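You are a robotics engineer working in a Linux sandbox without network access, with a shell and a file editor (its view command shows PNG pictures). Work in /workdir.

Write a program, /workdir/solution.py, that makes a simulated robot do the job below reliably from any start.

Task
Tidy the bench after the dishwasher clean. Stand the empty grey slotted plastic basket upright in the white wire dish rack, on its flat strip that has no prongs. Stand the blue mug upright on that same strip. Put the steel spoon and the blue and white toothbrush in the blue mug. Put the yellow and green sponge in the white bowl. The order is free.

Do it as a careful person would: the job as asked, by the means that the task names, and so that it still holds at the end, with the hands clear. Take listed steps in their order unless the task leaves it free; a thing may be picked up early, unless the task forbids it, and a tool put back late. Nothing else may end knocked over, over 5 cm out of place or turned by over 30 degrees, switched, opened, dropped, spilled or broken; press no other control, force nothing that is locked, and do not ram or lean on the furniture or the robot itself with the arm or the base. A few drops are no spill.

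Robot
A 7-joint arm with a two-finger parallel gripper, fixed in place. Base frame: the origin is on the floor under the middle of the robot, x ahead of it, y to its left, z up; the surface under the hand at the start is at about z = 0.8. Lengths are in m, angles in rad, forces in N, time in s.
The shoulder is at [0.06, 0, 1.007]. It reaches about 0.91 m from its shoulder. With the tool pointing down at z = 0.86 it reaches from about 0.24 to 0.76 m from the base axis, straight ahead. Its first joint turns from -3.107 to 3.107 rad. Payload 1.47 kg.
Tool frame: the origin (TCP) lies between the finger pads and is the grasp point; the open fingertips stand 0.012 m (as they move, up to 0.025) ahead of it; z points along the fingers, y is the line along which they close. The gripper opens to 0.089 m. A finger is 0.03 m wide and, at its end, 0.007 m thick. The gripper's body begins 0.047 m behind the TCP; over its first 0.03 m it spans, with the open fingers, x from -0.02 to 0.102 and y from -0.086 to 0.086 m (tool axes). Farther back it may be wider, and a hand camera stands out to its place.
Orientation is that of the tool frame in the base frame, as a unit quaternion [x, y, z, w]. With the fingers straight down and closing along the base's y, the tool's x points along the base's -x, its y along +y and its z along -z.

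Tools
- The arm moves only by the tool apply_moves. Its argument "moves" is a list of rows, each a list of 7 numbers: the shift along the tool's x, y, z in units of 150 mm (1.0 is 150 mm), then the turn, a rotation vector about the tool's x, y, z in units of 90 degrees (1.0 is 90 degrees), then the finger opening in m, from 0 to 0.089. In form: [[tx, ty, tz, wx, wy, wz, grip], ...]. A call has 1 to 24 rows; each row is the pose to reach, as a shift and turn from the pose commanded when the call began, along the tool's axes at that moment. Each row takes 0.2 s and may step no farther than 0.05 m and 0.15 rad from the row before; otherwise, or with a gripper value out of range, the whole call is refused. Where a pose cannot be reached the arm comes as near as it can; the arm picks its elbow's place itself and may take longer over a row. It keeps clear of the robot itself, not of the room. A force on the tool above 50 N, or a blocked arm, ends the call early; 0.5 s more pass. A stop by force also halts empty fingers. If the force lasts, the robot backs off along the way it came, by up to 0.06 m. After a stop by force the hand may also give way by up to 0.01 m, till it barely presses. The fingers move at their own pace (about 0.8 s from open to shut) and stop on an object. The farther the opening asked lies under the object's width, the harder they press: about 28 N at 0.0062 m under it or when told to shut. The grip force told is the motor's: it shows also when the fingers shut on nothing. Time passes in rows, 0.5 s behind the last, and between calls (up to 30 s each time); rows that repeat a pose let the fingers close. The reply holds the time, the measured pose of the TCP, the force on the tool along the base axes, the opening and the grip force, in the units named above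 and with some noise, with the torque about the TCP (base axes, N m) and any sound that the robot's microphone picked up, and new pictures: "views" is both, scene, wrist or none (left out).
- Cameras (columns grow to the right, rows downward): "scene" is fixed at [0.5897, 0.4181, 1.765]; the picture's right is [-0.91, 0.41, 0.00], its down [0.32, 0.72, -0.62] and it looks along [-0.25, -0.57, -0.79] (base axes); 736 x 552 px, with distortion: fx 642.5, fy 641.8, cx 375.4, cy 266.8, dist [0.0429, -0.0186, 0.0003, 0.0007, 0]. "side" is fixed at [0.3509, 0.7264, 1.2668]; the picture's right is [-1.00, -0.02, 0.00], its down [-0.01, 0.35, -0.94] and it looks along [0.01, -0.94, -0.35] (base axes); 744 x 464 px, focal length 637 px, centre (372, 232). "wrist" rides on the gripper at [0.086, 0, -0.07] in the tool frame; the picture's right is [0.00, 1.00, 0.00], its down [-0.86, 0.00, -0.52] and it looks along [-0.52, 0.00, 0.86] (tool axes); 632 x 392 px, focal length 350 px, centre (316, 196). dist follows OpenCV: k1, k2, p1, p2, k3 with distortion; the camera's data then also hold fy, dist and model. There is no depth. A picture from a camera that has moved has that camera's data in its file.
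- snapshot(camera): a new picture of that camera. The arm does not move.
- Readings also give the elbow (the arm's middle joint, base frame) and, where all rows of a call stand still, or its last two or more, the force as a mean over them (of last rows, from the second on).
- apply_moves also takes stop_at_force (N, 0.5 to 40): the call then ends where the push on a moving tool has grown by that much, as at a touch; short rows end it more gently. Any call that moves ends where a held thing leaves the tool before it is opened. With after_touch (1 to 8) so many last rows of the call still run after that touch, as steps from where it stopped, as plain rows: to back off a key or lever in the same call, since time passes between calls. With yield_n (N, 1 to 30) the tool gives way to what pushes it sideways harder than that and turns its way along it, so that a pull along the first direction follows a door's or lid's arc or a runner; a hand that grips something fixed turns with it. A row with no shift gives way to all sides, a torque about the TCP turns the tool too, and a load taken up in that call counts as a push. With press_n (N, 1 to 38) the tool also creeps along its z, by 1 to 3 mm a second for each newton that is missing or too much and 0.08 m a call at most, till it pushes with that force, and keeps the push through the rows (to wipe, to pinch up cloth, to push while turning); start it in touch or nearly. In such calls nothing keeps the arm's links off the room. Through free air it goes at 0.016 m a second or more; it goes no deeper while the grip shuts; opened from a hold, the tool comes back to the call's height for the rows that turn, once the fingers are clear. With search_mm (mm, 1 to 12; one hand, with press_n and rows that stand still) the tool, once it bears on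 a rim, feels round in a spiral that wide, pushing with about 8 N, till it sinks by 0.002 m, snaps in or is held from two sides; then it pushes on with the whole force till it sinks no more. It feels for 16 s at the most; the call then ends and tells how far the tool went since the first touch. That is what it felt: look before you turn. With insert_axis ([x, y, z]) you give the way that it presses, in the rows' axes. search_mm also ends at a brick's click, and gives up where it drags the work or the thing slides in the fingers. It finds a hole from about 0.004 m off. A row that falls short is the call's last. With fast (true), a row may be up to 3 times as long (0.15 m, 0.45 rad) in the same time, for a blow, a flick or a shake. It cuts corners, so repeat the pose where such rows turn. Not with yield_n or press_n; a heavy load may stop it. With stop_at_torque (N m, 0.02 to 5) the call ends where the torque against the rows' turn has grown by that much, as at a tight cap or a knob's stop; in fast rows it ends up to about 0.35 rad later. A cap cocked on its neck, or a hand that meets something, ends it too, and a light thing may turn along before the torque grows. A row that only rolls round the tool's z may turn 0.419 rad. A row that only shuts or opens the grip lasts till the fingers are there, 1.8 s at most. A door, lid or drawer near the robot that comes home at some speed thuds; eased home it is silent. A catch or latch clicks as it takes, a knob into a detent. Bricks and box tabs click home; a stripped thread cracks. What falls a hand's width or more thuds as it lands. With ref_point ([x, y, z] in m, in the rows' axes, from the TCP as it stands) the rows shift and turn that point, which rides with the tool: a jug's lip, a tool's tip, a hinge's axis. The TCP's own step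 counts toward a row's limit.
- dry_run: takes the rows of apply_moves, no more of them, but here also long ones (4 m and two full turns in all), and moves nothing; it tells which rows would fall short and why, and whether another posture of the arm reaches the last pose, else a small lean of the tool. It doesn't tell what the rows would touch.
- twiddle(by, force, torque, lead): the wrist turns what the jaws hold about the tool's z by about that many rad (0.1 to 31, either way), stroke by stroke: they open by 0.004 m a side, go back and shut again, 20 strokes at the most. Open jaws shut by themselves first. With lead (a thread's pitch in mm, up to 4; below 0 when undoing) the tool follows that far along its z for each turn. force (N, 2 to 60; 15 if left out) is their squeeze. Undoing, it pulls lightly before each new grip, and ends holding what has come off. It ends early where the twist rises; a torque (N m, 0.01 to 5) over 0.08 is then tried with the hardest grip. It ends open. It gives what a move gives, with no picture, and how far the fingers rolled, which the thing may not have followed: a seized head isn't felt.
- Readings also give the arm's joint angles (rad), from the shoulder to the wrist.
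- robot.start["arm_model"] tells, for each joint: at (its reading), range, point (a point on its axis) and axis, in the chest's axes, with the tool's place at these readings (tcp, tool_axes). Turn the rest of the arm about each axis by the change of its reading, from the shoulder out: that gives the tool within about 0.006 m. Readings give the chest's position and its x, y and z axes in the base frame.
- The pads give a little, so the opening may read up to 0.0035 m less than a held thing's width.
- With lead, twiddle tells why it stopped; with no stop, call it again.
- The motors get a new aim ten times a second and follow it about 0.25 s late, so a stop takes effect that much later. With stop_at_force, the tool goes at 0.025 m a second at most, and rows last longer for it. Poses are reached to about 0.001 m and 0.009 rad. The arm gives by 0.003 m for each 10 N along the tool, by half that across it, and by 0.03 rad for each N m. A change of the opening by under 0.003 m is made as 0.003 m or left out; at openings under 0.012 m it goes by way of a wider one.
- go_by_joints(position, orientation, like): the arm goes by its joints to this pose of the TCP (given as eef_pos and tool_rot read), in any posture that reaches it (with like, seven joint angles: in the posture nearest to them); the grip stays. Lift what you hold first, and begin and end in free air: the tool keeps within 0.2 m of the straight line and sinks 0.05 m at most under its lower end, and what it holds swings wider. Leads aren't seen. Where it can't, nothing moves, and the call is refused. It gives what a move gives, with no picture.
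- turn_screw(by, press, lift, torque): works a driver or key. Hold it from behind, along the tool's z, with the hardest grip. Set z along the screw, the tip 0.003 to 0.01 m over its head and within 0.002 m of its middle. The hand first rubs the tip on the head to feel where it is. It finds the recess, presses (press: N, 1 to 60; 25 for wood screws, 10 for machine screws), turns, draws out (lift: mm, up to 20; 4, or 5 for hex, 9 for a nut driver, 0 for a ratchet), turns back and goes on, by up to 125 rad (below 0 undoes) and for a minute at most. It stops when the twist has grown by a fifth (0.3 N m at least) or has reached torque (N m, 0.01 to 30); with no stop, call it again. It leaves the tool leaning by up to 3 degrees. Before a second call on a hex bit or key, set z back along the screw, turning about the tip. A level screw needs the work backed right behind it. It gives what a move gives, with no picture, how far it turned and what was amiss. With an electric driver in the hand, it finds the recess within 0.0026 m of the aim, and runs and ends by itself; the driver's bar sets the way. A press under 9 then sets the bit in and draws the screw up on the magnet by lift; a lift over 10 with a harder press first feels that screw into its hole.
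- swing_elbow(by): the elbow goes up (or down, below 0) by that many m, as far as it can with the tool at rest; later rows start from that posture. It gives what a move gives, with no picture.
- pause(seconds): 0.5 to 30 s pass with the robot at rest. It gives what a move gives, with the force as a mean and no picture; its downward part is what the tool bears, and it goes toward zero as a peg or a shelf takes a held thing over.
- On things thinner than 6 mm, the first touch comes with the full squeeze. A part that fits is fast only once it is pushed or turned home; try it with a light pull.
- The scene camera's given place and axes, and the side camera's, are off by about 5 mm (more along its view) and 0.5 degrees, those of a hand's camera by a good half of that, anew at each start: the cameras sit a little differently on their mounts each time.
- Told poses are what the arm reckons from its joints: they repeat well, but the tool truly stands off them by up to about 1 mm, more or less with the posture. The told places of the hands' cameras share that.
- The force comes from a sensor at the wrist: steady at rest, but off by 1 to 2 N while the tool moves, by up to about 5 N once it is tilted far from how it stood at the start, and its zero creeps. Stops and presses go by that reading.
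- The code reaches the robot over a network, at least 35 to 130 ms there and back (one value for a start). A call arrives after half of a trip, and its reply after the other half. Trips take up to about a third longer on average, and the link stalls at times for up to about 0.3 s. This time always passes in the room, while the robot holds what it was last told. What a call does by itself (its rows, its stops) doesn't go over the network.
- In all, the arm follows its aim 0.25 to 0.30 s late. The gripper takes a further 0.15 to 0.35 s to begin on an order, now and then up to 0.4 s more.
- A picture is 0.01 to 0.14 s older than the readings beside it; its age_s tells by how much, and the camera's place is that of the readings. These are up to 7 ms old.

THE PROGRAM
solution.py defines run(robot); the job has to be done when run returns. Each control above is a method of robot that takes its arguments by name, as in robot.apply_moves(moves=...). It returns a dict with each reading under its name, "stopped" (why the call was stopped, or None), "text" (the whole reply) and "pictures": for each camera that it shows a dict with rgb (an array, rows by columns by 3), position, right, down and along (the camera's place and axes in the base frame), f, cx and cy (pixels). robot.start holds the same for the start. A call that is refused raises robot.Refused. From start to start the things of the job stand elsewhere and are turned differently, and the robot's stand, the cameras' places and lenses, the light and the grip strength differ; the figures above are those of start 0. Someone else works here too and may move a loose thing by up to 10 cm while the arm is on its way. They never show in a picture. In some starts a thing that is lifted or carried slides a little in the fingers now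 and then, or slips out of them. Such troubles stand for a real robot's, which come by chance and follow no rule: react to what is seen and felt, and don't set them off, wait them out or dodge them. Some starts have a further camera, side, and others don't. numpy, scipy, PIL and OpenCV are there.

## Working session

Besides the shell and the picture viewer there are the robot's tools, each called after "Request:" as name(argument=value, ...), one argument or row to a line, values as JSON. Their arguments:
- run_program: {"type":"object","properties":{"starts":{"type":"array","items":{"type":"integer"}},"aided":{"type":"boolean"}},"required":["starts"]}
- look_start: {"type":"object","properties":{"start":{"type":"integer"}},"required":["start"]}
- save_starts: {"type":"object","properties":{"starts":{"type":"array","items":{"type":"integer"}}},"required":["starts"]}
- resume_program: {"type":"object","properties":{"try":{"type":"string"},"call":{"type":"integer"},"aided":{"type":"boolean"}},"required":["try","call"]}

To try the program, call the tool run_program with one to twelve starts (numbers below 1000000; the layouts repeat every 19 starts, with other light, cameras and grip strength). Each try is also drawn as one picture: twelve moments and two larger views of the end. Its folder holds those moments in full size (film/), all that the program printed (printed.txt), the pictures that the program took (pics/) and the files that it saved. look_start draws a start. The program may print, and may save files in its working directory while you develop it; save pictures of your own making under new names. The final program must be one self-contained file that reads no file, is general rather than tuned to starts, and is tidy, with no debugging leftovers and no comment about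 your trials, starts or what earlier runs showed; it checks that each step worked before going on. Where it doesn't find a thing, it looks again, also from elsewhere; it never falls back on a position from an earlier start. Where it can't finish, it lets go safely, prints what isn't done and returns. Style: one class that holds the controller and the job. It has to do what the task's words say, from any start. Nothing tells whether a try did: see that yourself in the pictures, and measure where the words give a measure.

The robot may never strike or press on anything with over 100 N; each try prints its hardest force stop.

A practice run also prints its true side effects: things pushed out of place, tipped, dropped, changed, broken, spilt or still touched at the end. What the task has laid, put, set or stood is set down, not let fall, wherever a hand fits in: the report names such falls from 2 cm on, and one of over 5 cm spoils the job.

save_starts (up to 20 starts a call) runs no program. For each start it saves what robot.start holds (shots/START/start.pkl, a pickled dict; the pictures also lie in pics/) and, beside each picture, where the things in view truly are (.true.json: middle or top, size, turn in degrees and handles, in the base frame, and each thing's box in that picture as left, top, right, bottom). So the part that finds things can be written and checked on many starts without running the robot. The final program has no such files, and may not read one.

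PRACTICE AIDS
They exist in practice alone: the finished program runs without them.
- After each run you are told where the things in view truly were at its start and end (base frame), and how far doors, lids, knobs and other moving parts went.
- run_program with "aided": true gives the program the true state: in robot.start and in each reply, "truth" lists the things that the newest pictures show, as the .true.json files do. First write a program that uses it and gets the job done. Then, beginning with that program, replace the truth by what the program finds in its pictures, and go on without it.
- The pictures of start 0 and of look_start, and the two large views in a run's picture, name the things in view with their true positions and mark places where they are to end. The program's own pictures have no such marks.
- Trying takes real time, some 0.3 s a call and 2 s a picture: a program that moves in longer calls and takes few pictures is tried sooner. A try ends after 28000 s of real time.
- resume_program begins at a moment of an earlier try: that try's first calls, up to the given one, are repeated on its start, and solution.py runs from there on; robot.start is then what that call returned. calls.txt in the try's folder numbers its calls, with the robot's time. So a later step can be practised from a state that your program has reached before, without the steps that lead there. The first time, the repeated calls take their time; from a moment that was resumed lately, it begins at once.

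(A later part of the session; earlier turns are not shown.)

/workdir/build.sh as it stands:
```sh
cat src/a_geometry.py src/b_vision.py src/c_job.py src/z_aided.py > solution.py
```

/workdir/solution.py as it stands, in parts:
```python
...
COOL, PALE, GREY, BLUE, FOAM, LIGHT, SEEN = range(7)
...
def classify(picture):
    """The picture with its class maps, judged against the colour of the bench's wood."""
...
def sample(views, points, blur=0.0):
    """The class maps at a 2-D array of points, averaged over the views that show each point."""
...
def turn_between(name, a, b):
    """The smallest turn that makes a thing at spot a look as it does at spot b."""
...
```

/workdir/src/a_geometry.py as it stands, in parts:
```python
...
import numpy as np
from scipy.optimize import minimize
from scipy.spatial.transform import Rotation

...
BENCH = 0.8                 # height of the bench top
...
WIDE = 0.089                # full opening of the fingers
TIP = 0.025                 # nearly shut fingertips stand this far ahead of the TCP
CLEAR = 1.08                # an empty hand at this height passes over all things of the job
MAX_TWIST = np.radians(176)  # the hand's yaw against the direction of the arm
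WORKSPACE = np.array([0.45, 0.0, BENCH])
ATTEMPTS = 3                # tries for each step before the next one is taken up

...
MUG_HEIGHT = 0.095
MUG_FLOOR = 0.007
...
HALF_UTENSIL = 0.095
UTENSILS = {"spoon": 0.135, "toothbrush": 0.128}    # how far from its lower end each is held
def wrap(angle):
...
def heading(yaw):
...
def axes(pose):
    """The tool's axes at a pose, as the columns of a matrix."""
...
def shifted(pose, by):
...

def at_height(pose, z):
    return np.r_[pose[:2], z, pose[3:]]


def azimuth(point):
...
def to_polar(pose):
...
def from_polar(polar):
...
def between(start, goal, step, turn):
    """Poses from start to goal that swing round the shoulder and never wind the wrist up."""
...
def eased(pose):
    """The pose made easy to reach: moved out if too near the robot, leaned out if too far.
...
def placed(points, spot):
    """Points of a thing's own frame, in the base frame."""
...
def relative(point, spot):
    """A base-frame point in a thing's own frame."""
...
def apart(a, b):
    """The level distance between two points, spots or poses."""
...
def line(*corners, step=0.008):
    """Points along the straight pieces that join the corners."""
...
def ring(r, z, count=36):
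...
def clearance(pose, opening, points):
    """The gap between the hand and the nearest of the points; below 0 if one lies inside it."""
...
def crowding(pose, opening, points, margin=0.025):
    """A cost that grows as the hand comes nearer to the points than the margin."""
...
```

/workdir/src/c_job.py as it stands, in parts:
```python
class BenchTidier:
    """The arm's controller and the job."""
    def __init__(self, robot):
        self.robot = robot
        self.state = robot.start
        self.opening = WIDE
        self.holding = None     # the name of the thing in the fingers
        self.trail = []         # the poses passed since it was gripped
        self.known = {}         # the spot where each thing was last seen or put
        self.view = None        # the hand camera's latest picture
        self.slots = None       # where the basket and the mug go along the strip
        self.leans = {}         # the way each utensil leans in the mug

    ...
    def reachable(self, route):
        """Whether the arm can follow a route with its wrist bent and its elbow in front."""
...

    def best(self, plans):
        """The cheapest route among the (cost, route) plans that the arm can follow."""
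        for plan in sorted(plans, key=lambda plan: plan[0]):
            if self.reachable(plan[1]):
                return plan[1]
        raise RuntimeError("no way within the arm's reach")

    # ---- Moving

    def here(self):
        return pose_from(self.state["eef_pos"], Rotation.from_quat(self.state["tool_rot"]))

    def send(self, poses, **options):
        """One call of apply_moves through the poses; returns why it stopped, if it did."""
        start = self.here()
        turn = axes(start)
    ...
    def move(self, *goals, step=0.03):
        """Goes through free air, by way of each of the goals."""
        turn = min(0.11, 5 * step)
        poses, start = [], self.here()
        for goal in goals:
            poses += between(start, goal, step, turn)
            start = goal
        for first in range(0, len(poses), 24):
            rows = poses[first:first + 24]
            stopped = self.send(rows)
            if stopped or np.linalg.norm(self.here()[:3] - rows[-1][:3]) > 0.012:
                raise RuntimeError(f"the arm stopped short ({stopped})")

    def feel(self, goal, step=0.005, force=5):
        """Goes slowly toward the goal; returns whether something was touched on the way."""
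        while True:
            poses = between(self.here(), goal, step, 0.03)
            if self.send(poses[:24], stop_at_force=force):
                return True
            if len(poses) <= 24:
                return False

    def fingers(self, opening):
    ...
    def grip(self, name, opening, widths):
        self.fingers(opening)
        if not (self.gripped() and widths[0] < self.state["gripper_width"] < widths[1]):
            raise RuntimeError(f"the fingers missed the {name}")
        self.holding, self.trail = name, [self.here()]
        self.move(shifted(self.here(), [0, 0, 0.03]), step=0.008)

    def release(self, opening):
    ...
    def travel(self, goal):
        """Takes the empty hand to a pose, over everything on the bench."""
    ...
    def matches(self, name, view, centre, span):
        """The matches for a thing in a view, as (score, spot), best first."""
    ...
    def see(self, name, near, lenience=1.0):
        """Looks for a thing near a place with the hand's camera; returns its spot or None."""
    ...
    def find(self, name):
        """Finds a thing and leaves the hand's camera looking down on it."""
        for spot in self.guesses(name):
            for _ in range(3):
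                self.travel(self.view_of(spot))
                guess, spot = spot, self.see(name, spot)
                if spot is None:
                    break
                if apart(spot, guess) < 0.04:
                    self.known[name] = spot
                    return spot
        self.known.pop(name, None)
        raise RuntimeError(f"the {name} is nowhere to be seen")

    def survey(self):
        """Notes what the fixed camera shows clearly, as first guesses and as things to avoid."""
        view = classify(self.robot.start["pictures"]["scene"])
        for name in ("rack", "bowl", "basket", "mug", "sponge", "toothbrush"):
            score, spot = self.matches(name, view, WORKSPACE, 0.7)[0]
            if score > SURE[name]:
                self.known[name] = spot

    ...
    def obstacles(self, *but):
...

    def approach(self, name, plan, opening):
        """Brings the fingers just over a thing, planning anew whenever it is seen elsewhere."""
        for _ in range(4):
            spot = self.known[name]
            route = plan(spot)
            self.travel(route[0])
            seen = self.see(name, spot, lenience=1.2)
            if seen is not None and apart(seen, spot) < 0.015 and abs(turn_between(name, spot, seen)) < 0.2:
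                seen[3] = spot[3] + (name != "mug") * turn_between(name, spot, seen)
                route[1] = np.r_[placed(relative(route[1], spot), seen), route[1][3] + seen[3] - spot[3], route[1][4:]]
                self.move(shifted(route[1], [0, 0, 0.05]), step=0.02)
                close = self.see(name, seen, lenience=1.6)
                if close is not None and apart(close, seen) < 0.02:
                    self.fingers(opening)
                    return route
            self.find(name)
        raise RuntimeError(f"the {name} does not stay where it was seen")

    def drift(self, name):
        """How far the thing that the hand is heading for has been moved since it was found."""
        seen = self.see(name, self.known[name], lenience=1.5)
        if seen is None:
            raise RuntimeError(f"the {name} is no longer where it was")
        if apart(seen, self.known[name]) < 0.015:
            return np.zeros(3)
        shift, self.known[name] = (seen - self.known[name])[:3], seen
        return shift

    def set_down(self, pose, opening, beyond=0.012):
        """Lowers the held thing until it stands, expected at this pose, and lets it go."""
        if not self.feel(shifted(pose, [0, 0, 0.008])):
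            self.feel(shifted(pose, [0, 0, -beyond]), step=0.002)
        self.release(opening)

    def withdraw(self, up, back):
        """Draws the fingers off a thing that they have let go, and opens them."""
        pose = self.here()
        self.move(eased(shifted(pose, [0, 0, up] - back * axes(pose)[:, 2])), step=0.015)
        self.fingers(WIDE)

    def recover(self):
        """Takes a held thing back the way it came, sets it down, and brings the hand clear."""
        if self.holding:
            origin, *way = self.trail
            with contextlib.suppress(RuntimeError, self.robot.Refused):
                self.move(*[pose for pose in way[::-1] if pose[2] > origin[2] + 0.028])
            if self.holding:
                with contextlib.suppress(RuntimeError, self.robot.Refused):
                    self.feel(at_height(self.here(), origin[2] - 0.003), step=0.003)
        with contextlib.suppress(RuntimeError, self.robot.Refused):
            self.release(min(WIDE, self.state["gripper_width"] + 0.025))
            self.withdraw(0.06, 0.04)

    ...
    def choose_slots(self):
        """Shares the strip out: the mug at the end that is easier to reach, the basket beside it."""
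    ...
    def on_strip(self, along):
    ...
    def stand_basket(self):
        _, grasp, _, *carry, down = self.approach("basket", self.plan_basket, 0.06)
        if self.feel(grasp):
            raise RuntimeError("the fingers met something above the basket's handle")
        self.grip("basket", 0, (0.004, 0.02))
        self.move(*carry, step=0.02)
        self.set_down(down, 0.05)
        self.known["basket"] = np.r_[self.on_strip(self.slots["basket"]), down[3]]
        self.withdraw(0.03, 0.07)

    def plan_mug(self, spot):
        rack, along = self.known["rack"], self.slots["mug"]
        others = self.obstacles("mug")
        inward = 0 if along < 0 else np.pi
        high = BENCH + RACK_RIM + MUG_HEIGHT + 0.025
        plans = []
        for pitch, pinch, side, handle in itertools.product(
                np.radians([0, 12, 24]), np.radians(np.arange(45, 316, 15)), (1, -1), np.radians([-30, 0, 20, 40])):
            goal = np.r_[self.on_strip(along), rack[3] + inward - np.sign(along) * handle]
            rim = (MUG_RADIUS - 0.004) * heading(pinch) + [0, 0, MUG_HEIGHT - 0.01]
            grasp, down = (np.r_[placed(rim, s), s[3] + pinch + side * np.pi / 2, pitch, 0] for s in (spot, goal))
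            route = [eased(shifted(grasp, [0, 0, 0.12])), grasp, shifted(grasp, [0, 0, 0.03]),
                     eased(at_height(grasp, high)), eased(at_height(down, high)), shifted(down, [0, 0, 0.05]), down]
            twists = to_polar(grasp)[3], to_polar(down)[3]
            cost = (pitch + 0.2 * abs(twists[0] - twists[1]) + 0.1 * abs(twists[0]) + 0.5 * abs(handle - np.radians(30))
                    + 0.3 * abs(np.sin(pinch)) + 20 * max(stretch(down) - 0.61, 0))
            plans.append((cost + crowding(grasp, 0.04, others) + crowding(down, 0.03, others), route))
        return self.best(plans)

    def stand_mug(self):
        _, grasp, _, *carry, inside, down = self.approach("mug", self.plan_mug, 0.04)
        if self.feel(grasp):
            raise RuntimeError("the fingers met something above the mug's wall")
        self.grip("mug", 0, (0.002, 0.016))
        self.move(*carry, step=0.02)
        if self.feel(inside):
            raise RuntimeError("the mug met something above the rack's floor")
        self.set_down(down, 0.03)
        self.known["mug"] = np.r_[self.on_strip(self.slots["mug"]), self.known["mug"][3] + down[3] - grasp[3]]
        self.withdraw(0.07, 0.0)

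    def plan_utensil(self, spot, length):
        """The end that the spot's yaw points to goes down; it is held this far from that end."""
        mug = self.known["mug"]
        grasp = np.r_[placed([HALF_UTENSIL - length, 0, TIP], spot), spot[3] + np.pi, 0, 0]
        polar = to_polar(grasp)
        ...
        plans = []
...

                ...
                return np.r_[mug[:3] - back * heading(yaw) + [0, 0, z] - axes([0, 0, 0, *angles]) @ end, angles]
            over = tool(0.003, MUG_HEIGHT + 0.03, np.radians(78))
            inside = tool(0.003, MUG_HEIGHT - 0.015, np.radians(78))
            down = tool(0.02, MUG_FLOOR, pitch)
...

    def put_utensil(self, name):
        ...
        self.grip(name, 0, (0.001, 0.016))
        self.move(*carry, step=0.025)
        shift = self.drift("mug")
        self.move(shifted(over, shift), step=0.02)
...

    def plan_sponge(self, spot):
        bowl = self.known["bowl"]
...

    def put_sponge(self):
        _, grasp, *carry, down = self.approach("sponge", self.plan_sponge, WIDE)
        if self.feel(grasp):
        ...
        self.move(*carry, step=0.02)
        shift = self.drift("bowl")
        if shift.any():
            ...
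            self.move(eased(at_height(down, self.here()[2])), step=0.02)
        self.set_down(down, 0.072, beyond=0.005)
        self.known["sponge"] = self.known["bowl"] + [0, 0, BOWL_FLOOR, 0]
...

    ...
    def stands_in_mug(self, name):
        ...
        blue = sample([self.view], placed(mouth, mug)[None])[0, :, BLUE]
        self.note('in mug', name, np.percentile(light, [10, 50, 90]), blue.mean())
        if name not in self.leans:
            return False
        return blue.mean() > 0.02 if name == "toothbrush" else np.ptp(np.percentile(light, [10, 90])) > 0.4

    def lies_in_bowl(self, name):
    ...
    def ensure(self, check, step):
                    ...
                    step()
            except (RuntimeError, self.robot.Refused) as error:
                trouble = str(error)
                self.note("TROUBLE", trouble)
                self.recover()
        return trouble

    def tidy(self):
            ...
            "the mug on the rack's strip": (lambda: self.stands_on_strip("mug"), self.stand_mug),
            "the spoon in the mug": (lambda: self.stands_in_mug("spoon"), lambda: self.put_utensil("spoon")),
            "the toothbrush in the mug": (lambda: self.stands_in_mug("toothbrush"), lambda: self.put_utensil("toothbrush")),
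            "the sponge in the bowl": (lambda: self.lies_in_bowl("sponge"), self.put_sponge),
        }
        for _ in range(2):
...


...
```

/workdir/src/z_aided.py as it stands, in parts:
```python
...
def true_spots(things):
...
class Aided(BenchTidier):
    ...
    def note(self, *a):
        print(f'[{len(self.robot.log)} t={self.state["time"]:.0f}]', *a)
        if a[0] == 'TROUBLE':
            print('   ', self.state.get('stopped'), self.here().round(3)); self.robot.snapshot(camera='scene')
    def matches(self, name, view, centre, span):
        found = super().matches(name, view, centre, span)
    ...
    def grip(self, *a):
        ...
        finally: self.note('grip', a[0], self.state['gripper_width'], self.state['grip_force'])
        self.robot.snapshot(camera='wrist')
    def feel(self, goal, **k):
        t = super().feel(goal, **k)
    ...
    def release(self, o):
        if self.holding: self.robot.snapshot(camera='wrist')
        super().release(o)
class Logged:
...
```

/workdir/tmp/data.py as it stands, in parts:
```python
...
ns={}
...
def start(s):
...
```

```bash
cd /workdir && cat > tmp/inhand.py <<'EOF'
import sys; sys.path.insert(0,'tmp')
from data import *
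np.set_printoptions(precision=0,suppress=True,linewidth=200)
for path in sorted(glob.glob(sys.argv[1])):
    st,log=pickle.load(open(path+'/log.pkl','rb')); held=None; out=[]
    for i,(n,k,r) in enumerate(log):
        if 'eef_pos' not in r: continue
        R=Rotation.from_quat(r['tool_rot']); T={ns['NAMES'].get(t['name']):t for t in r.get('truth',[]) if 'centre' in t}
        loc={m:1000*R.inv().apply(np.array(t['centre'])-r['eef_pos']) for m,t in T.items() if m and m!='bowl'}
        g=r['grip_force']>2 and r['gripper_width']>.0015
        if g and held is None and loc:
            m=min(loc,key=lambda m:np.linalg.norm(loc[m]-([0,0,80] if m=='basket' else [0,0,20]))); held=[m,loc[m],r['time'],r['gripper_width'],loc[m],'']
        elif g and held:
            m=held[0]
            if m in loc and (np.abs(loc[m]-held[4]).max()>3.5 or abs(r['gripper_width']-held[3])>.002):
                held[5]+=f" [{i+1}] +{r['time']-held[2]:.0f}s {loc[m]-held[4]} w{r['gripper_width']*1000:.0f}"; held[4]=loc[m]; held[3]=r['gripper_width']
        elif held:
            slip='left the tool' in (r.get('stopped') or '')
            if held[5] or slip: out.append(f"\n   {held[0]}{held[5]}"+(f" SLIP [{i+1}] +{r['time']-held[2]:.0f}s z={r['eef_pos'][2]:.2f} {r.get('heard')}" if slip else ''))
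            held=None
    print(path,*out)
EOF
python3 tmp/inhand.py 'runs/00[56]_*'; grep -n -B3 -A12 'grip spoon' runs/006_start15/debug.txt | cut -c1-150 | head -60
```

```text
runs/005_start1 
   spoon [83] +7s [-0. -4. 11.] w3 
   sponge [141] +12s [ 2.  0. -4.] w44
runs/005_start12 
   sponge [139] +12s [ 2. -0. -5.] w44
runs/005_start14 
   spoon [80] +7s [-1. -4.  8.] w3 
   sponge [140] +11s [ 3.  0. -5.] w44
runs/005_start2 
   sponge [178] +13s [ 4.  1. -3.] w44
runs/005_start3 
   toothbrush [148] +18s [-1. -0. -4.] w10 
   sponge [172] +12s [ 3. -1. -6.] w44
runs/005_start4 
   sponge [141] +11s [ 3.  0. -6.] w45
runs/005_start5 
   sponge [138] +2s [-0. -1.  4.] w43 [142] +12s [ 1.  0. -8.] w44
runs/005_start9 
   sponge [142] +12s [ 3.  0. -4.] w45
runs/006_start0 
   basket [19] +10s [-2.  2.  4.] w10 
   mug [42] +1s [-4. -1.  1.] w8 
   toothbrush [112] +7s [-4. -0. -0.] w10
runs/006_start10 
   basket [18] +7s [-1.  4.  2.] w10 
   mug [43] +7s [ 1.  1. 10.] w8 
   spoon [78] +15s [-0. -5.  4.] w3 SLIP [80] +19s z=0.84 None 
   toothbrush SLIP [194] +1s z=0.86 None 
   toothbrush [223] +23s [-4.  1.  0.] w10 
   sponge [275] +6s [-1.  0.  4.] w44 [279] +13s [-0. -0. -4.] w44 
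   toothbrush SLIP [435] +16s z=1.06 thud
runs/006_start11 
   basket [19] +7s [-2.  5. -0.] w10 [22] +14s [ 1. -6.  1.] w10
runs/006_start13 
   mug [48] +7s [-0. -1.  4.] w7 [50] +13s [1. 0. 5.] w7 
   spoon [79] +7s [ 1. -2. 10.] w3 
   toothbrush SLIP [113] +7s z=1.09 thud 
   sponge [262] +9s [-1. -0.  4.] w45
runs/006_start15
runs/006_start6 
   sponge [148] +2s [-0. -0.  4.] w44
runs/006_start7 
   mug [46] +16s [-1.  0.  6.] w7
runs/006_start8 
   basket [20] +7s [-4.  5.  4.] w10 [21] +10s [-2. -0.  4.] w10 
   mug [50] +7s [1. 1. 7.] w7 [52] +13s [1. 0. 6.] w7 [53] +15s [ 0. -1. 10.] w7 
   toothbrush SLIP [118] +9s z=1.06 thud 
   toothbrush [145] +7s [-4.  0.  1.] w10
51-[158 t=295] match spoon 0.13 0.96 [0.43  0.084 0.8   6.238] err 11mm 1deg z=0.87
52-[160 t=299] feel None False [0.    0.    0.001] [-0.4, 0.7, -0.1] 0.0351
53-[161 t=301] feel None True [0.    0.    0.006] [-0.5, 0.7, 0.5] 0.0351
54:[164 t=306] grip spoon 0.0108 27.8
55-[169 t=317] match mug 0.13 0.53 [ 0.604 -0.47   0.8    0.042] err 176mm -56deg z=1.12
56-[171 t=323] feel spoon False [ 0.001  0.    -0.001] [-1.3, 0.5, -0.6] 0.0108
57-[172 t=327] feel spoon False [-0.001 -0.     0.001] [-1.4, 0.6, -0.7] 0.0108
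58-[173 t=328] feel spoon False [-0.     0.001 -0.001] [-1.3, 0.3, -0.7] 0.0108
59-[182 t=343] match mug 0.13 0.65 [ 0.629 -0.6    0.8    5.057] err 295mm -128deg z=1.10
60-[185 t=346] match mug 0.13 0.65 [ 0.675 -0.498  0.8    0.172] err 249mm -48deg z=1.10
61-[188 t=348] match mug 0.13 0.63 [ 0.658 -0.597  0.8    5.078] err 308mm -127deg z=1.10
62-[189 t=348] match mug 0.7 0.59 [ 0.474 -0.339  0.824  0.967] err 9mm -3deg z=1.10
63-[192 t=351] match mug 0.13 0.94 [ 0.477 -0.344  0.824  0.953] err 4mm -3deg z=1.10
64-[192 t=351] in mug spoon [-0.924 -0.779 -0.585] 0.0
65-[193 t=351] match spoon 0.7 0.43 [ 0.742 -0.25   0.8    1.486] err 219mm -97deg z=1.10
66-[194 t=351] match spoon 0.7 0.45 [0.29  0.182 0.8   1.668] err 750mm -86deg z=1.10
```

```bash
cd /workdir && cat > tmp/tip.py <<'EOF'
import sys; sys.path.insert(0,'tmp')
from data import *
np.set_printoptions(precision=0,suppress=True,linewidth=200)
for path in sorted(glob.glob(sys.argv[1])):
    st,log=pickle.load(open(path+'/log.pkl','rb')); out=[]; prev=None
    for i,(n,k,r) in enumerate(log):
        if 'eef_pos' not in r: continue
        R=Rotation.from_quat(r['tool_rot']); p=ns['pose_from'](r['eef_pos'],R)
        if not(r['grip_force']>2 and r['gripper_width']>.0015): prev=None; continue
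        if p[4]<1.2 or prev: continue
        for t in r.get('truth',[]):
            if t['name'] in('spoon','toothbrush') and np.linalg.norm(np.array(t['centre'])-r['eef_pos'])<.07 and 'handles' in t:
                c=R.inv().apply(np.array(t['centre'])-r['eef_pos']); h=R.inv().apply(np.array(t['handles'][0])-r['eef_pos'])
                prev=1; out.append(f"| {t['name'][:5]} c{c*1000} h{h*1000} tilt{t['tilt']-np.degrees(p[4]):.0f} low{(t['foot_top_z'][0]-p[2])*1000:.0f} w{r['gripper_width']*1000:.0f}")
    print(path[5:],*out)
EOF
python3 tmp/tip.py 'runs/00[56]_*'; python3 tmp/sheet.py runs/005_start1 78 86 400
```

```text
005_start1 | spoon c[-40.  -4.  27.] h[-14.   0.  23.] tilt21 low-140 w3 | tooth c[-34.   0.  17.] h[-72.   1.  22.] tilt-0 low-131 w10
005_start12 | spoon c[-40.  -0.  17.] h[-14.   1.  16.] tilt1 low-139 w11 | tooth c[-32.  -0.  17.] h[-70.   1.  21.] tilt-0 low-130 w10
005_start14 | spoon c[-39.  -5.  24.] h[-13.   0.  20.] tilt21 low-139 w3 | tooth c[-33.   0.  17.] h[-71.  -0.  21.] tilt0 low-131 w10
005_start2 | spoon c[-41.   0.  17.] h[-14.   1.  17.] tilt1 low-138 w11 | tooth c[-33.   1.  17.] h[-71.  -1.  21.] tilt0 low-131 w10
005_start3 | spoon c[-40.  -1.  17.] h[-14.   0.  16.] tilt2 low-139 w11 | tooth c[-34.  -1.  18.] h[-72.  -0.  22.] tilt-0 low-130 w10
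005_start4 | spoon c[-41.  -0.  17.] h[-15.   1.  17.] tilt2 low-139 w11 | tooth c[-33.   1.  17.] h[-70.   0.  23.] tilt2 low-130 w10
005_start5 | spoon c[-39.  -0.  17.] h[-13.   0.  16.] tilt1 low-138 w11 | tooth c[-33.  -1.  17.] h[-71.  -1.  21.] tilt0 low-130 w10
005_start9 | spoon c[-40.  -0.  17.] h[-14.   1.  16.] tilt1 low-139 w11 | tooth c[-32.  -1.  18.] h[-70.  -1.  22.] tilt0 low-129 w10
006_start0 | spoon c[-33.  -2.  17.] h[-6. -0. 17.] tilt2 low-131 w11 | tooth c[-32.   0.  17.] h[-70.   0.  22.] tilt1 low-130 w10
006_start10 | tooth c[-30.   0.  18.] h[-69.   0.  22.] tilt-0 low-128 w10 | tooth c[-33.  -0.  17.] h[-71.  -0.  21.] tilt-1 low-131 w10
006_start11 | spoon c[-38.  -1.  17.] h[-12.   0.  17.] tilt2 low-136 w11 | tooth c[-36.  -0.  18.] h[-74.   0.  21.] tilt-0 low-133 w10
006_start13 | spoon c[-34.  -4.  27.] h[-9.  1. 22.] tilt22 low-135 w3
006_start15 | spoon c[-36.  -0.  17.] h[-9.  0. 18.] tilt2 low-135 w11 | tooth c[-33.  -0.  18.] h[-71.   0.  22.] tilt1 low-131 w10
006_start6 | spoon c[-34.  -1.  17.] h[-8.  0. 17.] tilt2 low-133 w11 | tooth c[-30.  -0.  17.] h[-68.  -1.  21.] tilt1 low-128 w10
006_start7 | spoon c[-34.   0.  17.] h[-7.  1. 16.] tilt1 low-133 w11 | tooth c[-30.   0.  17.] h[-67.   0.  22.] tilt2 low-128 w10
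006_start8 | spoon c[-34.  -0.  17.] h[-8.  1. 17.] tilt1 low-133 w11 | tooth c[-33.   1.  18.] h[-71.   0.  24.] tilt2 low-131 w10
```

View /workdir/tmp/a.jpg

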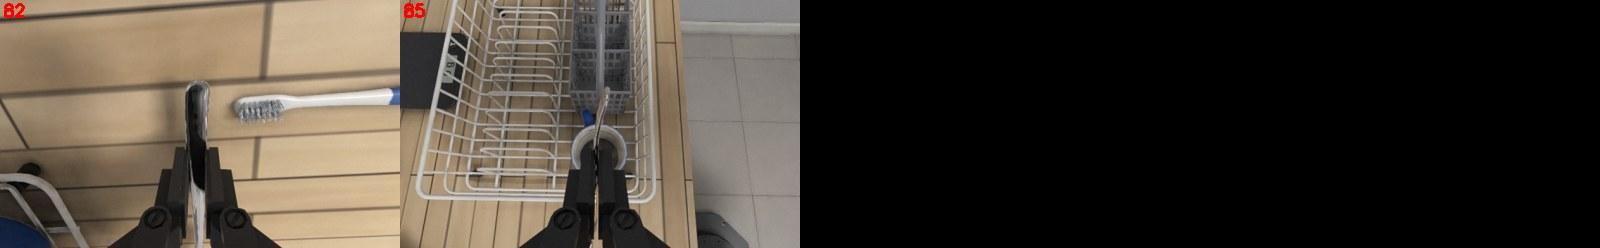

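```bash
cd /workdir && grep -h 'in mug' runs/006_start{0,6,7,8,11,13,15}/debug.txt | awk '{$1="";$2="";print}' | cut -c9-75 | awk 'NR<=34' | paste - - ; sed -n '24,40p' runs/006_start15/debug.txt | cut -c1-120; grep -B8 -A1 '58 N (the readings are from after the stop); the commanded pose is now the measured one)' runs/006_start10/debug.txt | cut -c1-140; python3 tmp/sheet.py runs/006_start10 318 350 400
```

```text
 spoon [-1.207 -1.057 -0.791] 0.0	 spoon [-1.36 -0.627 -0.468] 0.0
 toothbrush [-1.381 -0.618 -0.504] 0.0	 toothbrush [-1.397 -0.99 -0.55 ] 0.2823799
 spoon [-1.422 -1.023 -0.626] 0.28530017	 toothbrush [-1.44 -1.007 -0.495] 0.27380306
 spoon [-1.059 -0.952 -0.683] 0.0	 spoon [-1.275 -0.545 -0.411] 0.0
 toothbrush [-1.271 -0.533 -0.435] 0.0	 toothbrush [-1.338 -1.029 -0.425] 0.1695549
 spoon [-1.358 -1.057 -0.452] 0.1720708	 toothbrush [-1.391 -1.056 -0.454] 0.1660252
 spoon [-1.093 -0.969 -0.689] 0.0	 spoon [-1.281 -0.602 -0.452] 0.0
 toothbrush [-1.294 -0.589 -0.47 ] 0.0	 toothbrush [-1.425 -0.896 -0.502] 0.3045243
 spoon [-1.397 -0.896 -0.511] 0.30280384	 toothbrush [-1.406 -0.888 -0.507] 0.30346042
 spoon [-1.114 -0.977 -0.722] 0.0	 spoon [-1.291 -0.57 -0.456] 0.0
 toothbrush [-1.281 -0.57 -0.451] 0.0	 toothbrush [-1.273 -0.575 -0.454] 0.0
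 toothbrush [-1.342 -0.958 -0.541] 0.28905013	 spoon [-1.373 -1.003 -0.601] 0.2922911
 toothbrush [-1.384 -0.979 -0.624] 0.28753838	 spoon [-1.097 -0.962 -0.699] 0.0
 spoon [-1.276 -0.603 -0.477] 0.0	 toothbrush [-1.286 -0.594 -0.469] 0.0
 toothbrush [-1.423 -0.932 -0.521] 0.30154246	 spoon [-1.389 -0.91 -0.523] 0.30084813
 toothbrush [-1.443 -0.936 -0.521] 0.30491227	 spoon [-1.126 -1.009 -0.735] 0.0
 spoon [-1.382 -0.755 -0.445] 0.0	 toothbrush [-1.374 -0.752 -0.412] 0.0
[62 t=117] match mug 0.13 0.89 [0.436 0.432 0.8   1.7  ] err 3mm 1deg z=0.94
[64 t=122] feel None False [ 0.  0. -0.] [0.2, 0.3, -0.2] 0.04
[66 t=126] grip mug 0.0076 27.3
[71 t=142] feel mug False [-0. -0.  0.] [0.0, 0.0, -3.0] 0.0076
[72 t=144] feel mug False [-0.  0. -0.] [0.1, 0.2, -3.4] 0.0076
[73 t=146] feel mug True [ 0.    -0.     0.013] [-0.1, 0.3, -2.2] 0.0076
[81 t=159] match mug 0.13 0.90 [ 0.477 -0.344  0.824  0.932] err 3mm -5deg z=1.10
[84 t=162] match mug 0.13 0.90 [ 0.477 -0.344  0.824  0.932] err 3mm -5deg z=1.10
[84 t=162] in mug spoon [-0.96 -0.81 -0.63] 0.0
[85 t=162] match spoon 0.7 0.83 [0.416 0.093 0.8   6.224] err 9mm 1deg z=1.10
[89 t=168] match spoon 0.13 0.77 [0.411 0.084 0.8   6.21 ] err 8mm -0deg z=1.10
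[94 t=178] match spoon 0.13 0.94 [0.428 0.082 0.8   6.262] err 9mm 3deg z=0.94
[99 t=188] match spoon 0.13 0.77 [ 0.412  0.084  0.8   -0.075] err 8mm -0deg z=1.10
[104 t=197] match spoon 0.13 0.94 [0.427 0.083 0.8   6.248] err 8mm 2deg z=0.95
[109 t=207] match spoon 0.13 0.76 [0.411 0.084 0.8   6.206] err 8mm -0deg z=1.10
[114 t=217] match spoon 0.13 0.94 [0.427 0.082 0.8   6.252] err 8mm 2deg z=0.94
[119 t=227] match spoon 0.13 0.74 [0.41  0.084 0.8   6.206] err 9mm -0deg z=1.10
[310 t=528] match bowl 0.13 0.86 [ 0.741  0.446  0.8   -0.   ] err 9mm -0deg z=1.10
[313 t=530] match sponge 0.13 0.93 [0.749 0.448 0.825 0.411] err 8mm -2deg z=1.10
[316 t=535] match basket 0.13 0.93 [ 0.826 -0.1    0.824  2.371] err 4mm -0deg z=1.10
[319 t=538] match mug 0.13 0.90 [0.698 0.033 0.824 5.922] err 5mm 4deg z=1.10
[322 t=540] match mug 0.13 0.90 [0.698 0.033 0.824 5.929] err 5mm 5deg z=1.10
[322 t=540] in mug spoon [-1.162 -1.027 -0.769] 0.0
[325 t=542] match spoon 0.13 0.97 [0.637 0.148 0.8   0.533] err 7mm 1deg z=1.10
[329 t=551] match spoon 0.13 0.98 [0.641 0.14  0.8   0.556] err 6mm 2deg z=0.94
[330 t=553] TROUBLE the arm stopped short (stopped in row 4: the force on the tool passed its limit at 58 N (the readings are from after the
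    stopped in row 4: the force on the tool passed its limit at 58 N (the readings are from after the stop); the commanded pose is now the m
```

View /workdir/tmp/a.jpg

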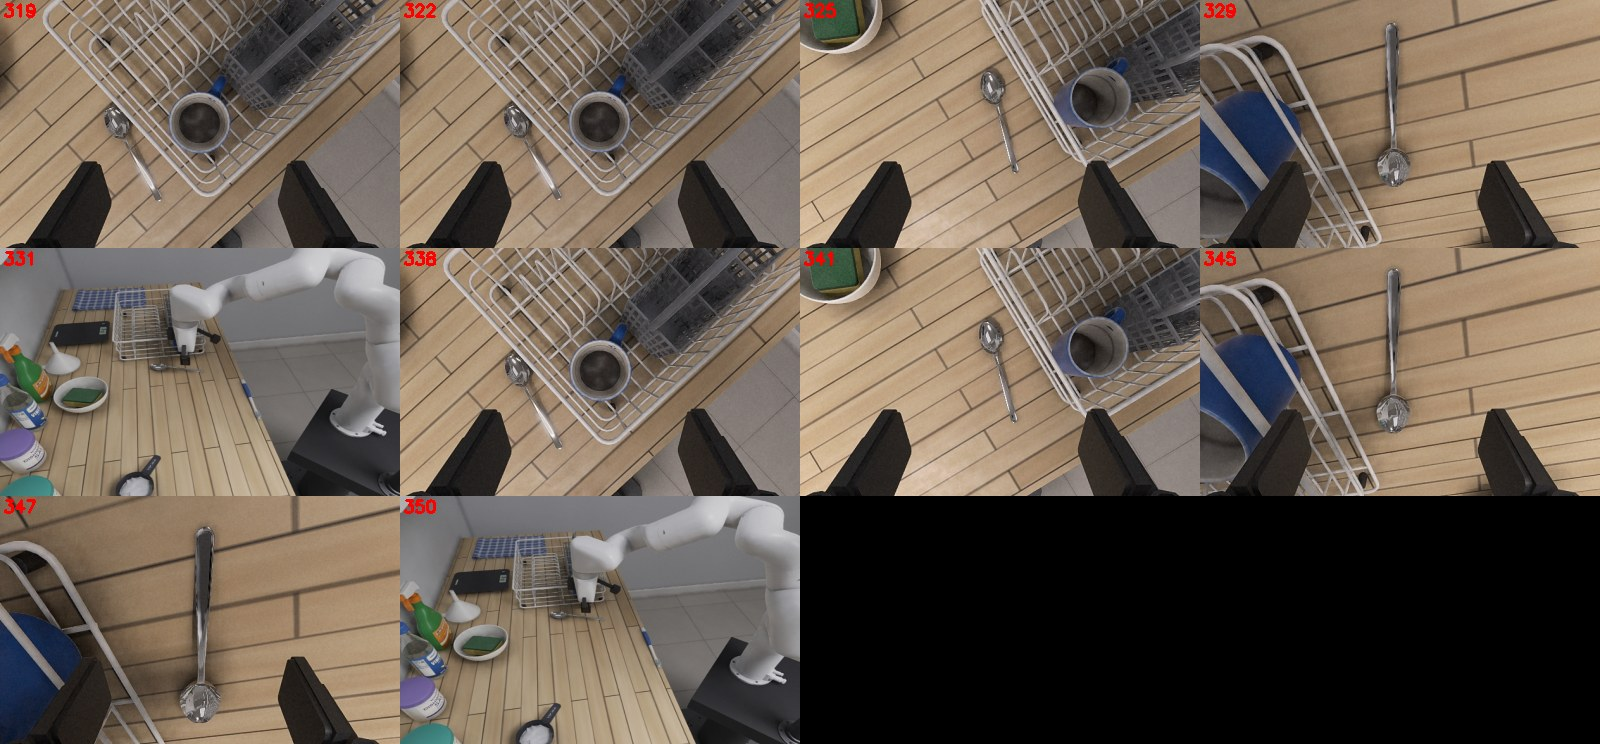

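```bash
cd /workdir && python3 - <<'EOF'
p='src/c_job.py'; s=open(p).read()
def sub(a,b,new):
    global s
    i=s.index(a); j=s.index(b,i); s=s[:i]+new+s[j:]
def rep(a,b):
    global s
    assert s.count(a)==1,(a,s.count(a)); s=s.replace(a,b)
sub('    def best(self, plans):','    # ---- Moving','''    def feasible(self, plans):
        """The routes of the (cost, route) plans that the arm can follow, cheapest first."""
        return (route for _, route in sorted(plans, key=lambda plan: plan[0]) if self.reachable(route))

    def best(self, plans):
        for route in self.feasible(plans):
            return route
        raise RuntimeError("no way within the arm's reach")

''')
rep("turn = min(0.11, 5 * step)","turn = min(0.14, 5 * step)")
rep('''        self.move(shifted(self.here(), [0, 0, 0.03]), step=0.008)\n''','')
rep('''        self.view = None        # the hand camera's latest picture
''','''        self.overview = classify(robot.start["pictures"]["scene"])
        self.view = None        # the hand camera's latest picture
''')
rep('''        view = classify(self.robot.start["pictures"]["scene"])
        for name in ("rack", "bowl", "basket", "mug", "sponge", "toothbrush"):
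            score, spot = self.matches(name, view, WORKSPACE, 0.7)[0]''','''        for name in ("rack", "bowl", "basket", "mug", "sponge", "toothbrush"):
            score, spot = self.matches(name, self.overview, WORKSPACE, 0.7)[0]''')
rep('''raise RuntimeError(f"the {name} is nowhere to be seen")''','''raise LookupError(f"the {name} is nowhere to be seen")''')
sub('    def approach(self','    def set_down(','''    def approach(self, name, plan, opening):
        """Brings the fingers just over a thing, planning anew whenever it is seen elsewhere."""
        for _ in range(5):
            spot = self.known[name]
            route = plan(spot)
            self.opening = WIDE
            self.travel(route[0])
            seen = self.see(name, spot, lenience=1.15)
            if seen is not None and apart(seen, spot) < 0.012 and abs(turn_between(name, spot, seen)) < 0.2:
                seen[3] = spot[3] + (name != "mug") * turn_between(name, spot, seen)
                grasp = np.r_[placed(relative(route[1], spot), seen), route[1][3] + seen[3] - spot[3], route[1][4:]]
                self.opening = opening
                if self.feel(backed(grasp, 0.05)):
                    raise RuntimeError(f"the hand met something above the {name}")
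                close = self.see(name, seen, lenience=1.7)
                if close is not None and apart(close, seen) < 0.015:
                    return [grasp, *route[2:]]
                seen = None
            if seen is None:
                self.opening = WIDE
                self.find(name)
            else:
                self.known[name] = seen
        raise RuntimeError(f"the {name} does not stay where it was seen")

    def check_unmoved(self, name):
        """Stops the step if the thing that the hand is heading for shows clearly at another place."""
        seen = self.see(name, self.known[name], lenience=0.85)
        if seen is not None and apart(seen, self.known[name]) > 0.02:
            self.known[name] = seen
            raise RuntimeError(f"the {name} has been moved")

''')
rep("self.move(eased(shifted(pose, [0, 0, up] - back * axes(pose)[:, 2])), step=0.015)","self.move(eased(shifted(backed(pose, back), [0, 0, up])), step=0.015)")
rep('''        _, grasp, _, *carry, down = self.approach("basket"''','''        grasp, *carry, down = self.approach("basket"''')
rep('''        _, grasp, _, *carry, inside, down = self.approach("mug"''','''        grasp, *carry, inside, down = self.approach("mug"''')
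rep("MUG_HEIGHT + 0.025\n","MUG_HEIGHT + 0.03\n")
rep("[0, 0, MUG_HEIGHT - 0.01]\n","[0, 0, MUG_HEIGHT - 0.018]\n")
rep('''        self.move(*carry, step=0.02)
        self.set_down(down, 0.05)''','''        self.move(*carry, step=0.025)
        self.set_down(down, 0.05)''')
rep('''        self.move(*carry, step=0.02)
        if self.feel(inside):''','''        self.move(*carry, step=0.025)
        if self.feel(inside):''')
sub('    def plan_utensil(','    def plan_sponge(','''    def utensil_picks(self, name, spot):
        """Plans for pinching a lying utensil, leaning away from what stands beside it."""
        others = self.obstacles(*UTENSILS)
        for roll in np.radians([0, -5, 5, -10, 10, -15, 15, -20, 20]):
            polar = to_polar(np.r_[placed([HALF_UTENSIL - UTENSILS[name], 0, 0], spot), spot[3] + np.pi, 0, roll])
            polar[3] = np.clip(polar[3], 0.01 - MAX_TWIST, MAX_TWIST - 0.01)
            grasp = shifted(backed(from_polar(polar), TIP - 0.006), [0, 0, 0.006 + 0.02 * abs(roll)])
            route = [eased(backed(grasp, 0.12)), grasp, backed(grasp, 0.025)]
            yield 6 * abs(roll) + crowding(grasp, 0.032, others, 0.015), route

    def utensil_insertions(self, name):
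        """Plans for lowering an upright utensil into the mug and leaning it on the rim."""
        mug = self.known["mug"]
        others = self.obstacles(*UTENSILS)
        for twist, pitch in itertools.product(np.radians(np.arange(-100, 101, 10)), np.radians([72, 66])):
            yaw = azimuth(mug) + twist
            over, inside, down = (
                holding_at(mug[:3] - back * heading(yaw) + [0, 0, z], UTENSILS[name], yaw, tilt)
                for back, z, tilt in ((0.003, MUG_HEIGHT + 0.04, UPRIGHT), (0.003, MUG_HEIGHT - 0.02, UPRIGHT),
                                      (0.02, MUG_FLOOR, pitch)))
            cost = (abs(abs(twist) - np.radians(50)) - pitch + crowding(down, 0.03, others, 0.02)
                    + sum(3 * abs(wrap(yaw - lean)) for lean in self.leans.values()))
            yield cost, [over, inside, down]

    def utensil_raisings(self, name, pick, insertion):
        """Plans for raising a utensil upright low over bare bench, since a level one may drop."""
        length, lifted, over = UTENSILS[name], pick[-1], insertion[0]
        others = self.obstacles(*UTENSILS)
        shaft = line((-length, 0, TIP), (2 * HALF_UTENSIL - length, 0, TIP), step=0.03)
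        twist = to_polar(over)[3]
        for swing, distance in itertools.product(np.radians(np.arange(-40, 41, 10)), (0.44, 0.5, 0.56)):
            upright = from_polar([azimuth(lifted) + swing, distance, BENCH + length + 0.07, twist, UPRIGHT, 0])
            drop = np.r_[upright[:2], BENCH] + 0.04 * heading(upright[3])
            zone = np.vstack([ring(r, 0, 16) for r in (0.05, 0.1, 0.15)]) + drop
            risk = (4 * sample([self.overview], zone[None])[0, :, COOL].mean() + 2 * apart(lifted, upright)
                    + 15 * max(0.2 - np.linalg.norm(others[:, :2] - drop[:2], axis=1).min(), 0))
            for turned, tilted, rise in ((0.5, 0.5, 0), (0.75, 0.3, 0), (1, 0, 0), (0.1, 0, 0.1)):
                a, b = to_polar(lifted), to_polar(upright)
                middle = from_polar(a + (b - a) * [0.6, 0.6, 0.2 + 0.6 * tilted, turned, tilted, 1] + [0, 0, rise, 0, 0, 0])
                path = between(lifted, middle, 0.06, 0.4) + between(middle, upright, 0.06, 0.4)
                swept = np.vstack([shaft @ axes(pose).T + pose[:3] for pose in path])
                gap = min(cdist(swept, others).min(), *(clearance(pose, 0.01, others) for pose in path))
                yield (risk + 0.6 - tilted + 5 * rise + 200 * max(0.02 - gap, 0),
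                       [*pick, middle, upright, at_height(upright, over[2]), *insertion])

    def plan_utensil(self, name, spot):
        pick = self.best(self.utensil_picks(name, spot))
        for insertion in itertools.islice(self.feasible(self.utensil_insertions(name)), 4):
            for route in self.feasible(self.utensil_raisings(name, pick, insertion)):
                return route
        raise RuntimeError(f"no way to take the {name} to the mug")

    def touch_bench(self, grasp):
        """Feels for the bench with the fingertips and stays just off it."""
        self.feel(shifted(grasp, [0, 0, -0.008]), step=0.0015, force=3)
        self.move(at_height(grasp, self.here()[2] + 0.0015))

    def put_utensil(self, name):
        self.find(name)
        grasp, *carry, over, inside, down = self.approach(name, lambda spot: self.plan_utensil(name, spot), 0.032)
        if self.feel(shifted(grasp, [0, 0, 0.006])):
            raise RuntimeError(f"the fingers met something beside the {name}")
        self.touch_bench(grasp)
        if abs(grasp[5]) > 0.1:
            self.fingers(0.018)
            self.touch_bench(grasp)
        self.grip(name, 0, (0.001, 0.017))
        self.move(*carry)
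        self.check_unmoved("mug")
        # A spoon that has rolled onto its edge hangs with its bowl ahead of the fingers.
        sag = 0.015 if self.state["gripper_width"] < 0.006 else 0.0
        over, inside, down = (backed(pose, sag) for pose in (over, inside, down))
        self.move(over)
        if self.feel(inside, force=4):
            raise RuntimeError(f"the {name} met the mug's rim")
        if not self.feel(down, force=4):
            self.feel(shifted(down, [0, 0, -0.015]), step=0.002, force=4)
        self.release(0.035)
        self.leans[name] = down[3]
        del self.known[name]
        self.withdraw(0.02, 0.07)
        self.move(np.r_[self.here()[:2], CLEAR, down[3], np.radians(30), 0])

''')
rep('''        _, grasp, *carry, down = self.approach("sponge"''','''        grasp, *carry, down = self.approach("sponge"''')
sub('        shift = self.drift("bowl")','        self.set_down(down, 0.072','        self.check_unmoved("bowl")\n')
rep('''        self.note('in mug', name, np.percentile(light, [10, 50, 90]), blue.mean())\n''','')
rep('blue.mean() > 0.02 if name == "toothbrush" else np.ptp(np.percentile(light, [10, 90])) > 0.4','blue.mean() > 0.04 if name == "toothbrush" else np.ptp(np.percentile(light, [10, 90])) > 0.58')
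rep('''            except (RuntimeError, self.robot.Refused) as error:''','''            except LookupError as error:
                return str(error)
            except (RuntimeError, self.robot.Refused) as error:''')
rep('''            "the sponge in the bowl": (lambda: self.lies_in_bowl("sponge"), self.put_sponge),\n''','')
rep('''            "the spoon in the mug"''','''            "the sponge in the bowl": (lambda: self.lies_in_bowl("sponge"), self.put_sponge),\n            "the spoon in the mug"''')
rep('''                self.note("TROUBLE", trouble)\n''','')
open(p,'w').write(s)

p='src/a_geometry.py'; s=open(p).read()
rep("from scipy.optimize import minimize\n","from scipy.spatial.distance import cdist\n")
rep("ATTEMPTS = 3 ","UPRIGHT = np.radians(80)    # the hand's pitch while it carries a utensil\nATTEMPTS = 5 ")
rep('''def at_height(''','''def backed(pose, by):
    """The pose drawn back along the fingers."""
    return shifted(pose, -by * axes(pose)[:, 2])


def holding_at(point, length, yaw, pitch):
    """The pose that brings a utensil's lower end, so far from the fingertips, to a point."""
    pose = np.r_[point, yaw, pitch, 0]
    return shifted(pose, axes(pose) @ [length, 0, 0.005 - TIP])


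def at_height(''')
open(p,'w').write(s)

p='src/z_aided.py'; s=open(p).read()
rep('''        if a[0] == 'TROUBLE':
            print('   ', self.state.get('stopped'), self.here().round(3)); self.robot.snapshot(camera='scene')
''','''    def recover(self):
        self.note('TROUBLE', sys.exc_info()[1], '|', self.state.get('stopped'), self.here().round(3)); self.robot.snapshot(camera='scene')
        super().recover()
''')
rep("        self.robot.snapshot(camera='wrist')\n    def feel","    def feel")
rep("        if self.holding: self.robot.snapshot(camera='wrist')\n","        if self.holding: self.note('release', self.holding, self.here().round(3))\n")
open(p,'w').write(s)
EOF
sh build.sh
cat > tmp/plantest.py <<'EOF'
import sys,glob,json,pickle,time
sys.path.insert(0,'/workdir')
from solution import *
np.set_printoptions(precision=2,suppress=True,linewidth=200)
class R: pass
for s in range(19):
    r=R(); r.start=pickle.load(open(f'shots/{s}/start.pkl','rb'))
    j=BenchTidier(r)
    j.known=true_spots([t for f in glob.glob(f'shots/{s}/pics/*.true.json') for t in json.load(open(f))['things']])
    j.choose_slots(); out=[]; t0=time.time()
    def d(p): c=to_polar(p); return f'({np.degrees(c[0]):.0f} {c[1]:.2f} {c[2]:.2f} {np.degrees(c[3]):.0f} {np.degrees(c[4]):.0f} {np.degrees(c[5]):.0f})'
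    for n,f,op in [('basket',j.plan_basket,.06),('mug',j.plan_mug,.04),('sponge',j.plan_sponge,.089),('spoon',lambda p:j.plan_utensil('spoon',p),.032),('toothbrush',lambda p:j.plan_utensil('toothbrush',p),.032)]:
        try:
            route=f(j.known[n])
            if n in UTENSILS: out.append(f"{n[:5]} {d(route[1])}{d(route[3])}{d(route[4])}>{np.degrees(to_polar(route[-1])[3]):.0f},{clearance(route[-1],.03,j.obstacles(n))*1000:.0f}")
            elif n=='mug': out.append(f"mug {clearance(route[-1],.03,j.obstacles(n))*1000:.0f}")
            if n=='basket': j.known[n]=np.r_[j.on_strip(j.slots[n]),j.known['rack'][3]]
            elif n=='mug': j.known[n]=np.r_[j.on_strip(j.slots[n]),j.known[n][3]+route[-1][3]-route[1][3]]
            elif n=='sponge': j.known[n]=j.known['bowl']+[0,0,.025,0]
            else: j.known.pop(n); j.leans[n]=route[-1][3]
        except RuntimeError as e: out.append(n+' FAIL '+str(e))
    print(s,*out,f'{time.time()-t0:.1f}s')
EOF
python3 tmp/plantest.py
```

```text
0 mug 20 spoon (-44 0.38 0.83 -140 0 0)(-20 0.41 0.88 50 0 0)(-4 0.44 1.01 50 80 0)>50,20 tooth (-34 0.34 0.83 7 0 0)(-10 0.40 0.91 39 24 0)(6 0.44 1.00 50 80 0)>50,20 3.0s
1 mug 20 spoon (15 0.45 0.83 -154 0 0)(39 0.48 0.93 -102 40 0)(55 0.50 1.01 -50 80 0)>-50,26 tooth (25 0.39 0.83 -69 0 0)(43 0.45 0.92 -59 40 0)(55 0.50 1.00 -50 80 0)>-50,20 2.7s
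2 mug 19 spoon (18 0.49 0.83 -157 0 0)(36 0.50 0.93 -104 40 0)(48 0.50 1.01 -50 80 0)>-50,26 tooth (30 0.47 0.83 41 0 0)(42 0.52 0.91 -27 24 0)(50 0.56 1.00 -50 80 0)>-50,20 3.1s
3 mug 20 spoon (21 0.42 0.83 -160 0 0)(39 0.43 0.93 -105 40 0)(51 0.44 1.01 -50 80 0)>-50,25 tooth (52 0.53 0.83 15 0 0)(58 0.51 0.91 -34 24 0)(62 0.50 1.00 -50 80 0)>-50,20 2.7s
4 mug 20 spoon (-53 0.45 0.83 -131 0 0)(-29 0.44 0.93 -85 40 0)(-13 0.44 1.01 -40 80 0)>-40,22 tooth (-35 0.32 0.83 46 0 0)(-11 0.43 0.88 -40 0 0)(5 0.50 1.00 -40 80 0)>-40,20 2.8s
5 mug 20 spoon (-49 0.41 0.83 -135 0 0)(-25 0.43 0.88 50 0 0)(-9 0.44 1.01 50 80 0)>50,17 tooth (-36 0.36 0.83 55 0 0)(-18 0.41 0.92 53 40 0)(-6 0.44 1.00 50 80 0)>50,16 2.9s
6 mug 20 spoon (15 0.45 0.83 -154 0 0)(39 0.51 0.93 -102 40 0)(55 0.56 1.01 -50 80 0)>-50,26 tooth (23 0.41 0.83 38 0 0)(41 0.50 0.91 -28 24 0)(53 0.56 1.00 -50 80 0)>-50,20 2.8s
7 mug 20 spoon (12 0.40 0.83 -151 0 0)(36 0.42 0.93 -100 40 0)(52 0.44 1.01 -50 80 0)>-50,26 tooth (25 0.30 0.83 -164 0 0)(43 0.38 0.92 -107 40 0)(55 0.44 1.00 -50 80 0)>-50,20 2.7s
8 mug 20 spoon (-44 0.38 0.83 -140 0 0)(-20 0.41 0.88 50 0 0)(-4 0.44 1.01 50 80 0)>50,20 tooth (-14 0.25 0.83 101 0 0)(4 0.36 0.92 76 40 0)(16 0.44 1.00 50 80 0)>50,20 2.9s
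9 mug 19 spoon (21 0.42 0.83 -160 0 0)(45 0.47 0.93 -105 40 0)(61 0.50 1.01 -50 80 0)>-50,25 tooth (10 0.37 0.83 -51 0 0)(34 0.41 0.92 -51 40 0)(50 0.44 1.00 -50 80 0)>-50,20 2.1s
10 mug 20 spoon (10 0.47 0.83 -149 0 0)(22 0.45 0.93 -100 40 0)(30 0.44 1.01 -50 80 0)>-50,26 tooth (30 0.32 0.83 104 0 0)(48 0.43 0.88 -50 0 0)(60 0.50 1.00 -50 80 0)>-50,20 2.8s
11 mug 20 spoon (10 0.47 0.83 -149 0 0)(34 0.52 0.93 -100 40 0)(50 0.56 1.01 -50 80 0)>-50,26 tooth (51 0.51 0.83 82 0 0)(57 0.50 0.91 -17 24 0)(61 0.50 1.00 -50 80 0)>-50,20 2.7s
12 mug 19 spoon (-50 0.42 0.83 -130 0 0)(-26 0.43 0.88 50 0 0)(-10 0.44 1.01 50 80 0)>50,17 tooth (-34 0.41 0.83 35 0 0)(-10 0.43 0.92 43 40 0)(6 0.44 1.00 50 80 0)>50,16 2.4s
13 mug 20 spoon (24 0.47 0.83 -163 0 0)(36 0.45 0.93 -106 40 0)(44 0.44 1.01 -50 80 0)>-50,22 tooth (42 0.40 0.83 -89 0 0)(54 0.50 0.92 -70 40 0)(62 0.56 1.00 -50 80 0)>-50,20 2.2s
14 mug 19 spoon (1 0.46 0.83 -140 0 0)(25 0.45 0.88 50 0 0)(41 0.44 1.01 50 80 0)>50,20 tooth (21 0.43 0.83 24 0 0)(39 0.44 0.92 37 40 0)(51 0.44 1.00 50 80 0)>50,20 2.5s
15 mug 24 spoon (15 0.33 0.83 161 0 0)(27 0.40 0.93 100 40 0)(35 0.44 1.01 40 80 0)>40,17 tooth (37 0.29 0.83 -123 0 0)(37 0.45 0.88 40 0 0)(37 0.56 1.00 40 80 0)>40,17 2.4s
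16 mug 20 spoon (-44 0.38 0.83 -140 0 0)(-20 0.41 0.88 50 0 0)(-4 0.44 1.01 50 80 0)>50,20 tooth (-33 0.23 0.83 -75 0 -5)(-9 0.39 0.88 50 0 0)(7 0.50 1.00 50 80 0)>50,20 2.4s
17 mug 20 spoon (-38 0.34 0.83 -146 0 0)(-14 0.40 0.93 -98 40 0)(2 0.44 1.01 -50 80 0)>-50,21 tooth (-31 0.31 0.83 22 0 0)(-7 0.42 0.88 -50 0 0)(9 0.50 1.00 -50 80 0)>-50,20 2.3s
18 mug 19 spoon (-49 0.41 0.83 -135 0 0)(-25 0.43 0.88 50 0 0)(-9 0.44 1.01 50 80 0)>50,17 tooth (-24 0.28 0.83 38 0 0)(-12 0.38 0.91 47 24 0)(-4 0.44 1.00 50 80 0)>50,16 2.5s
```

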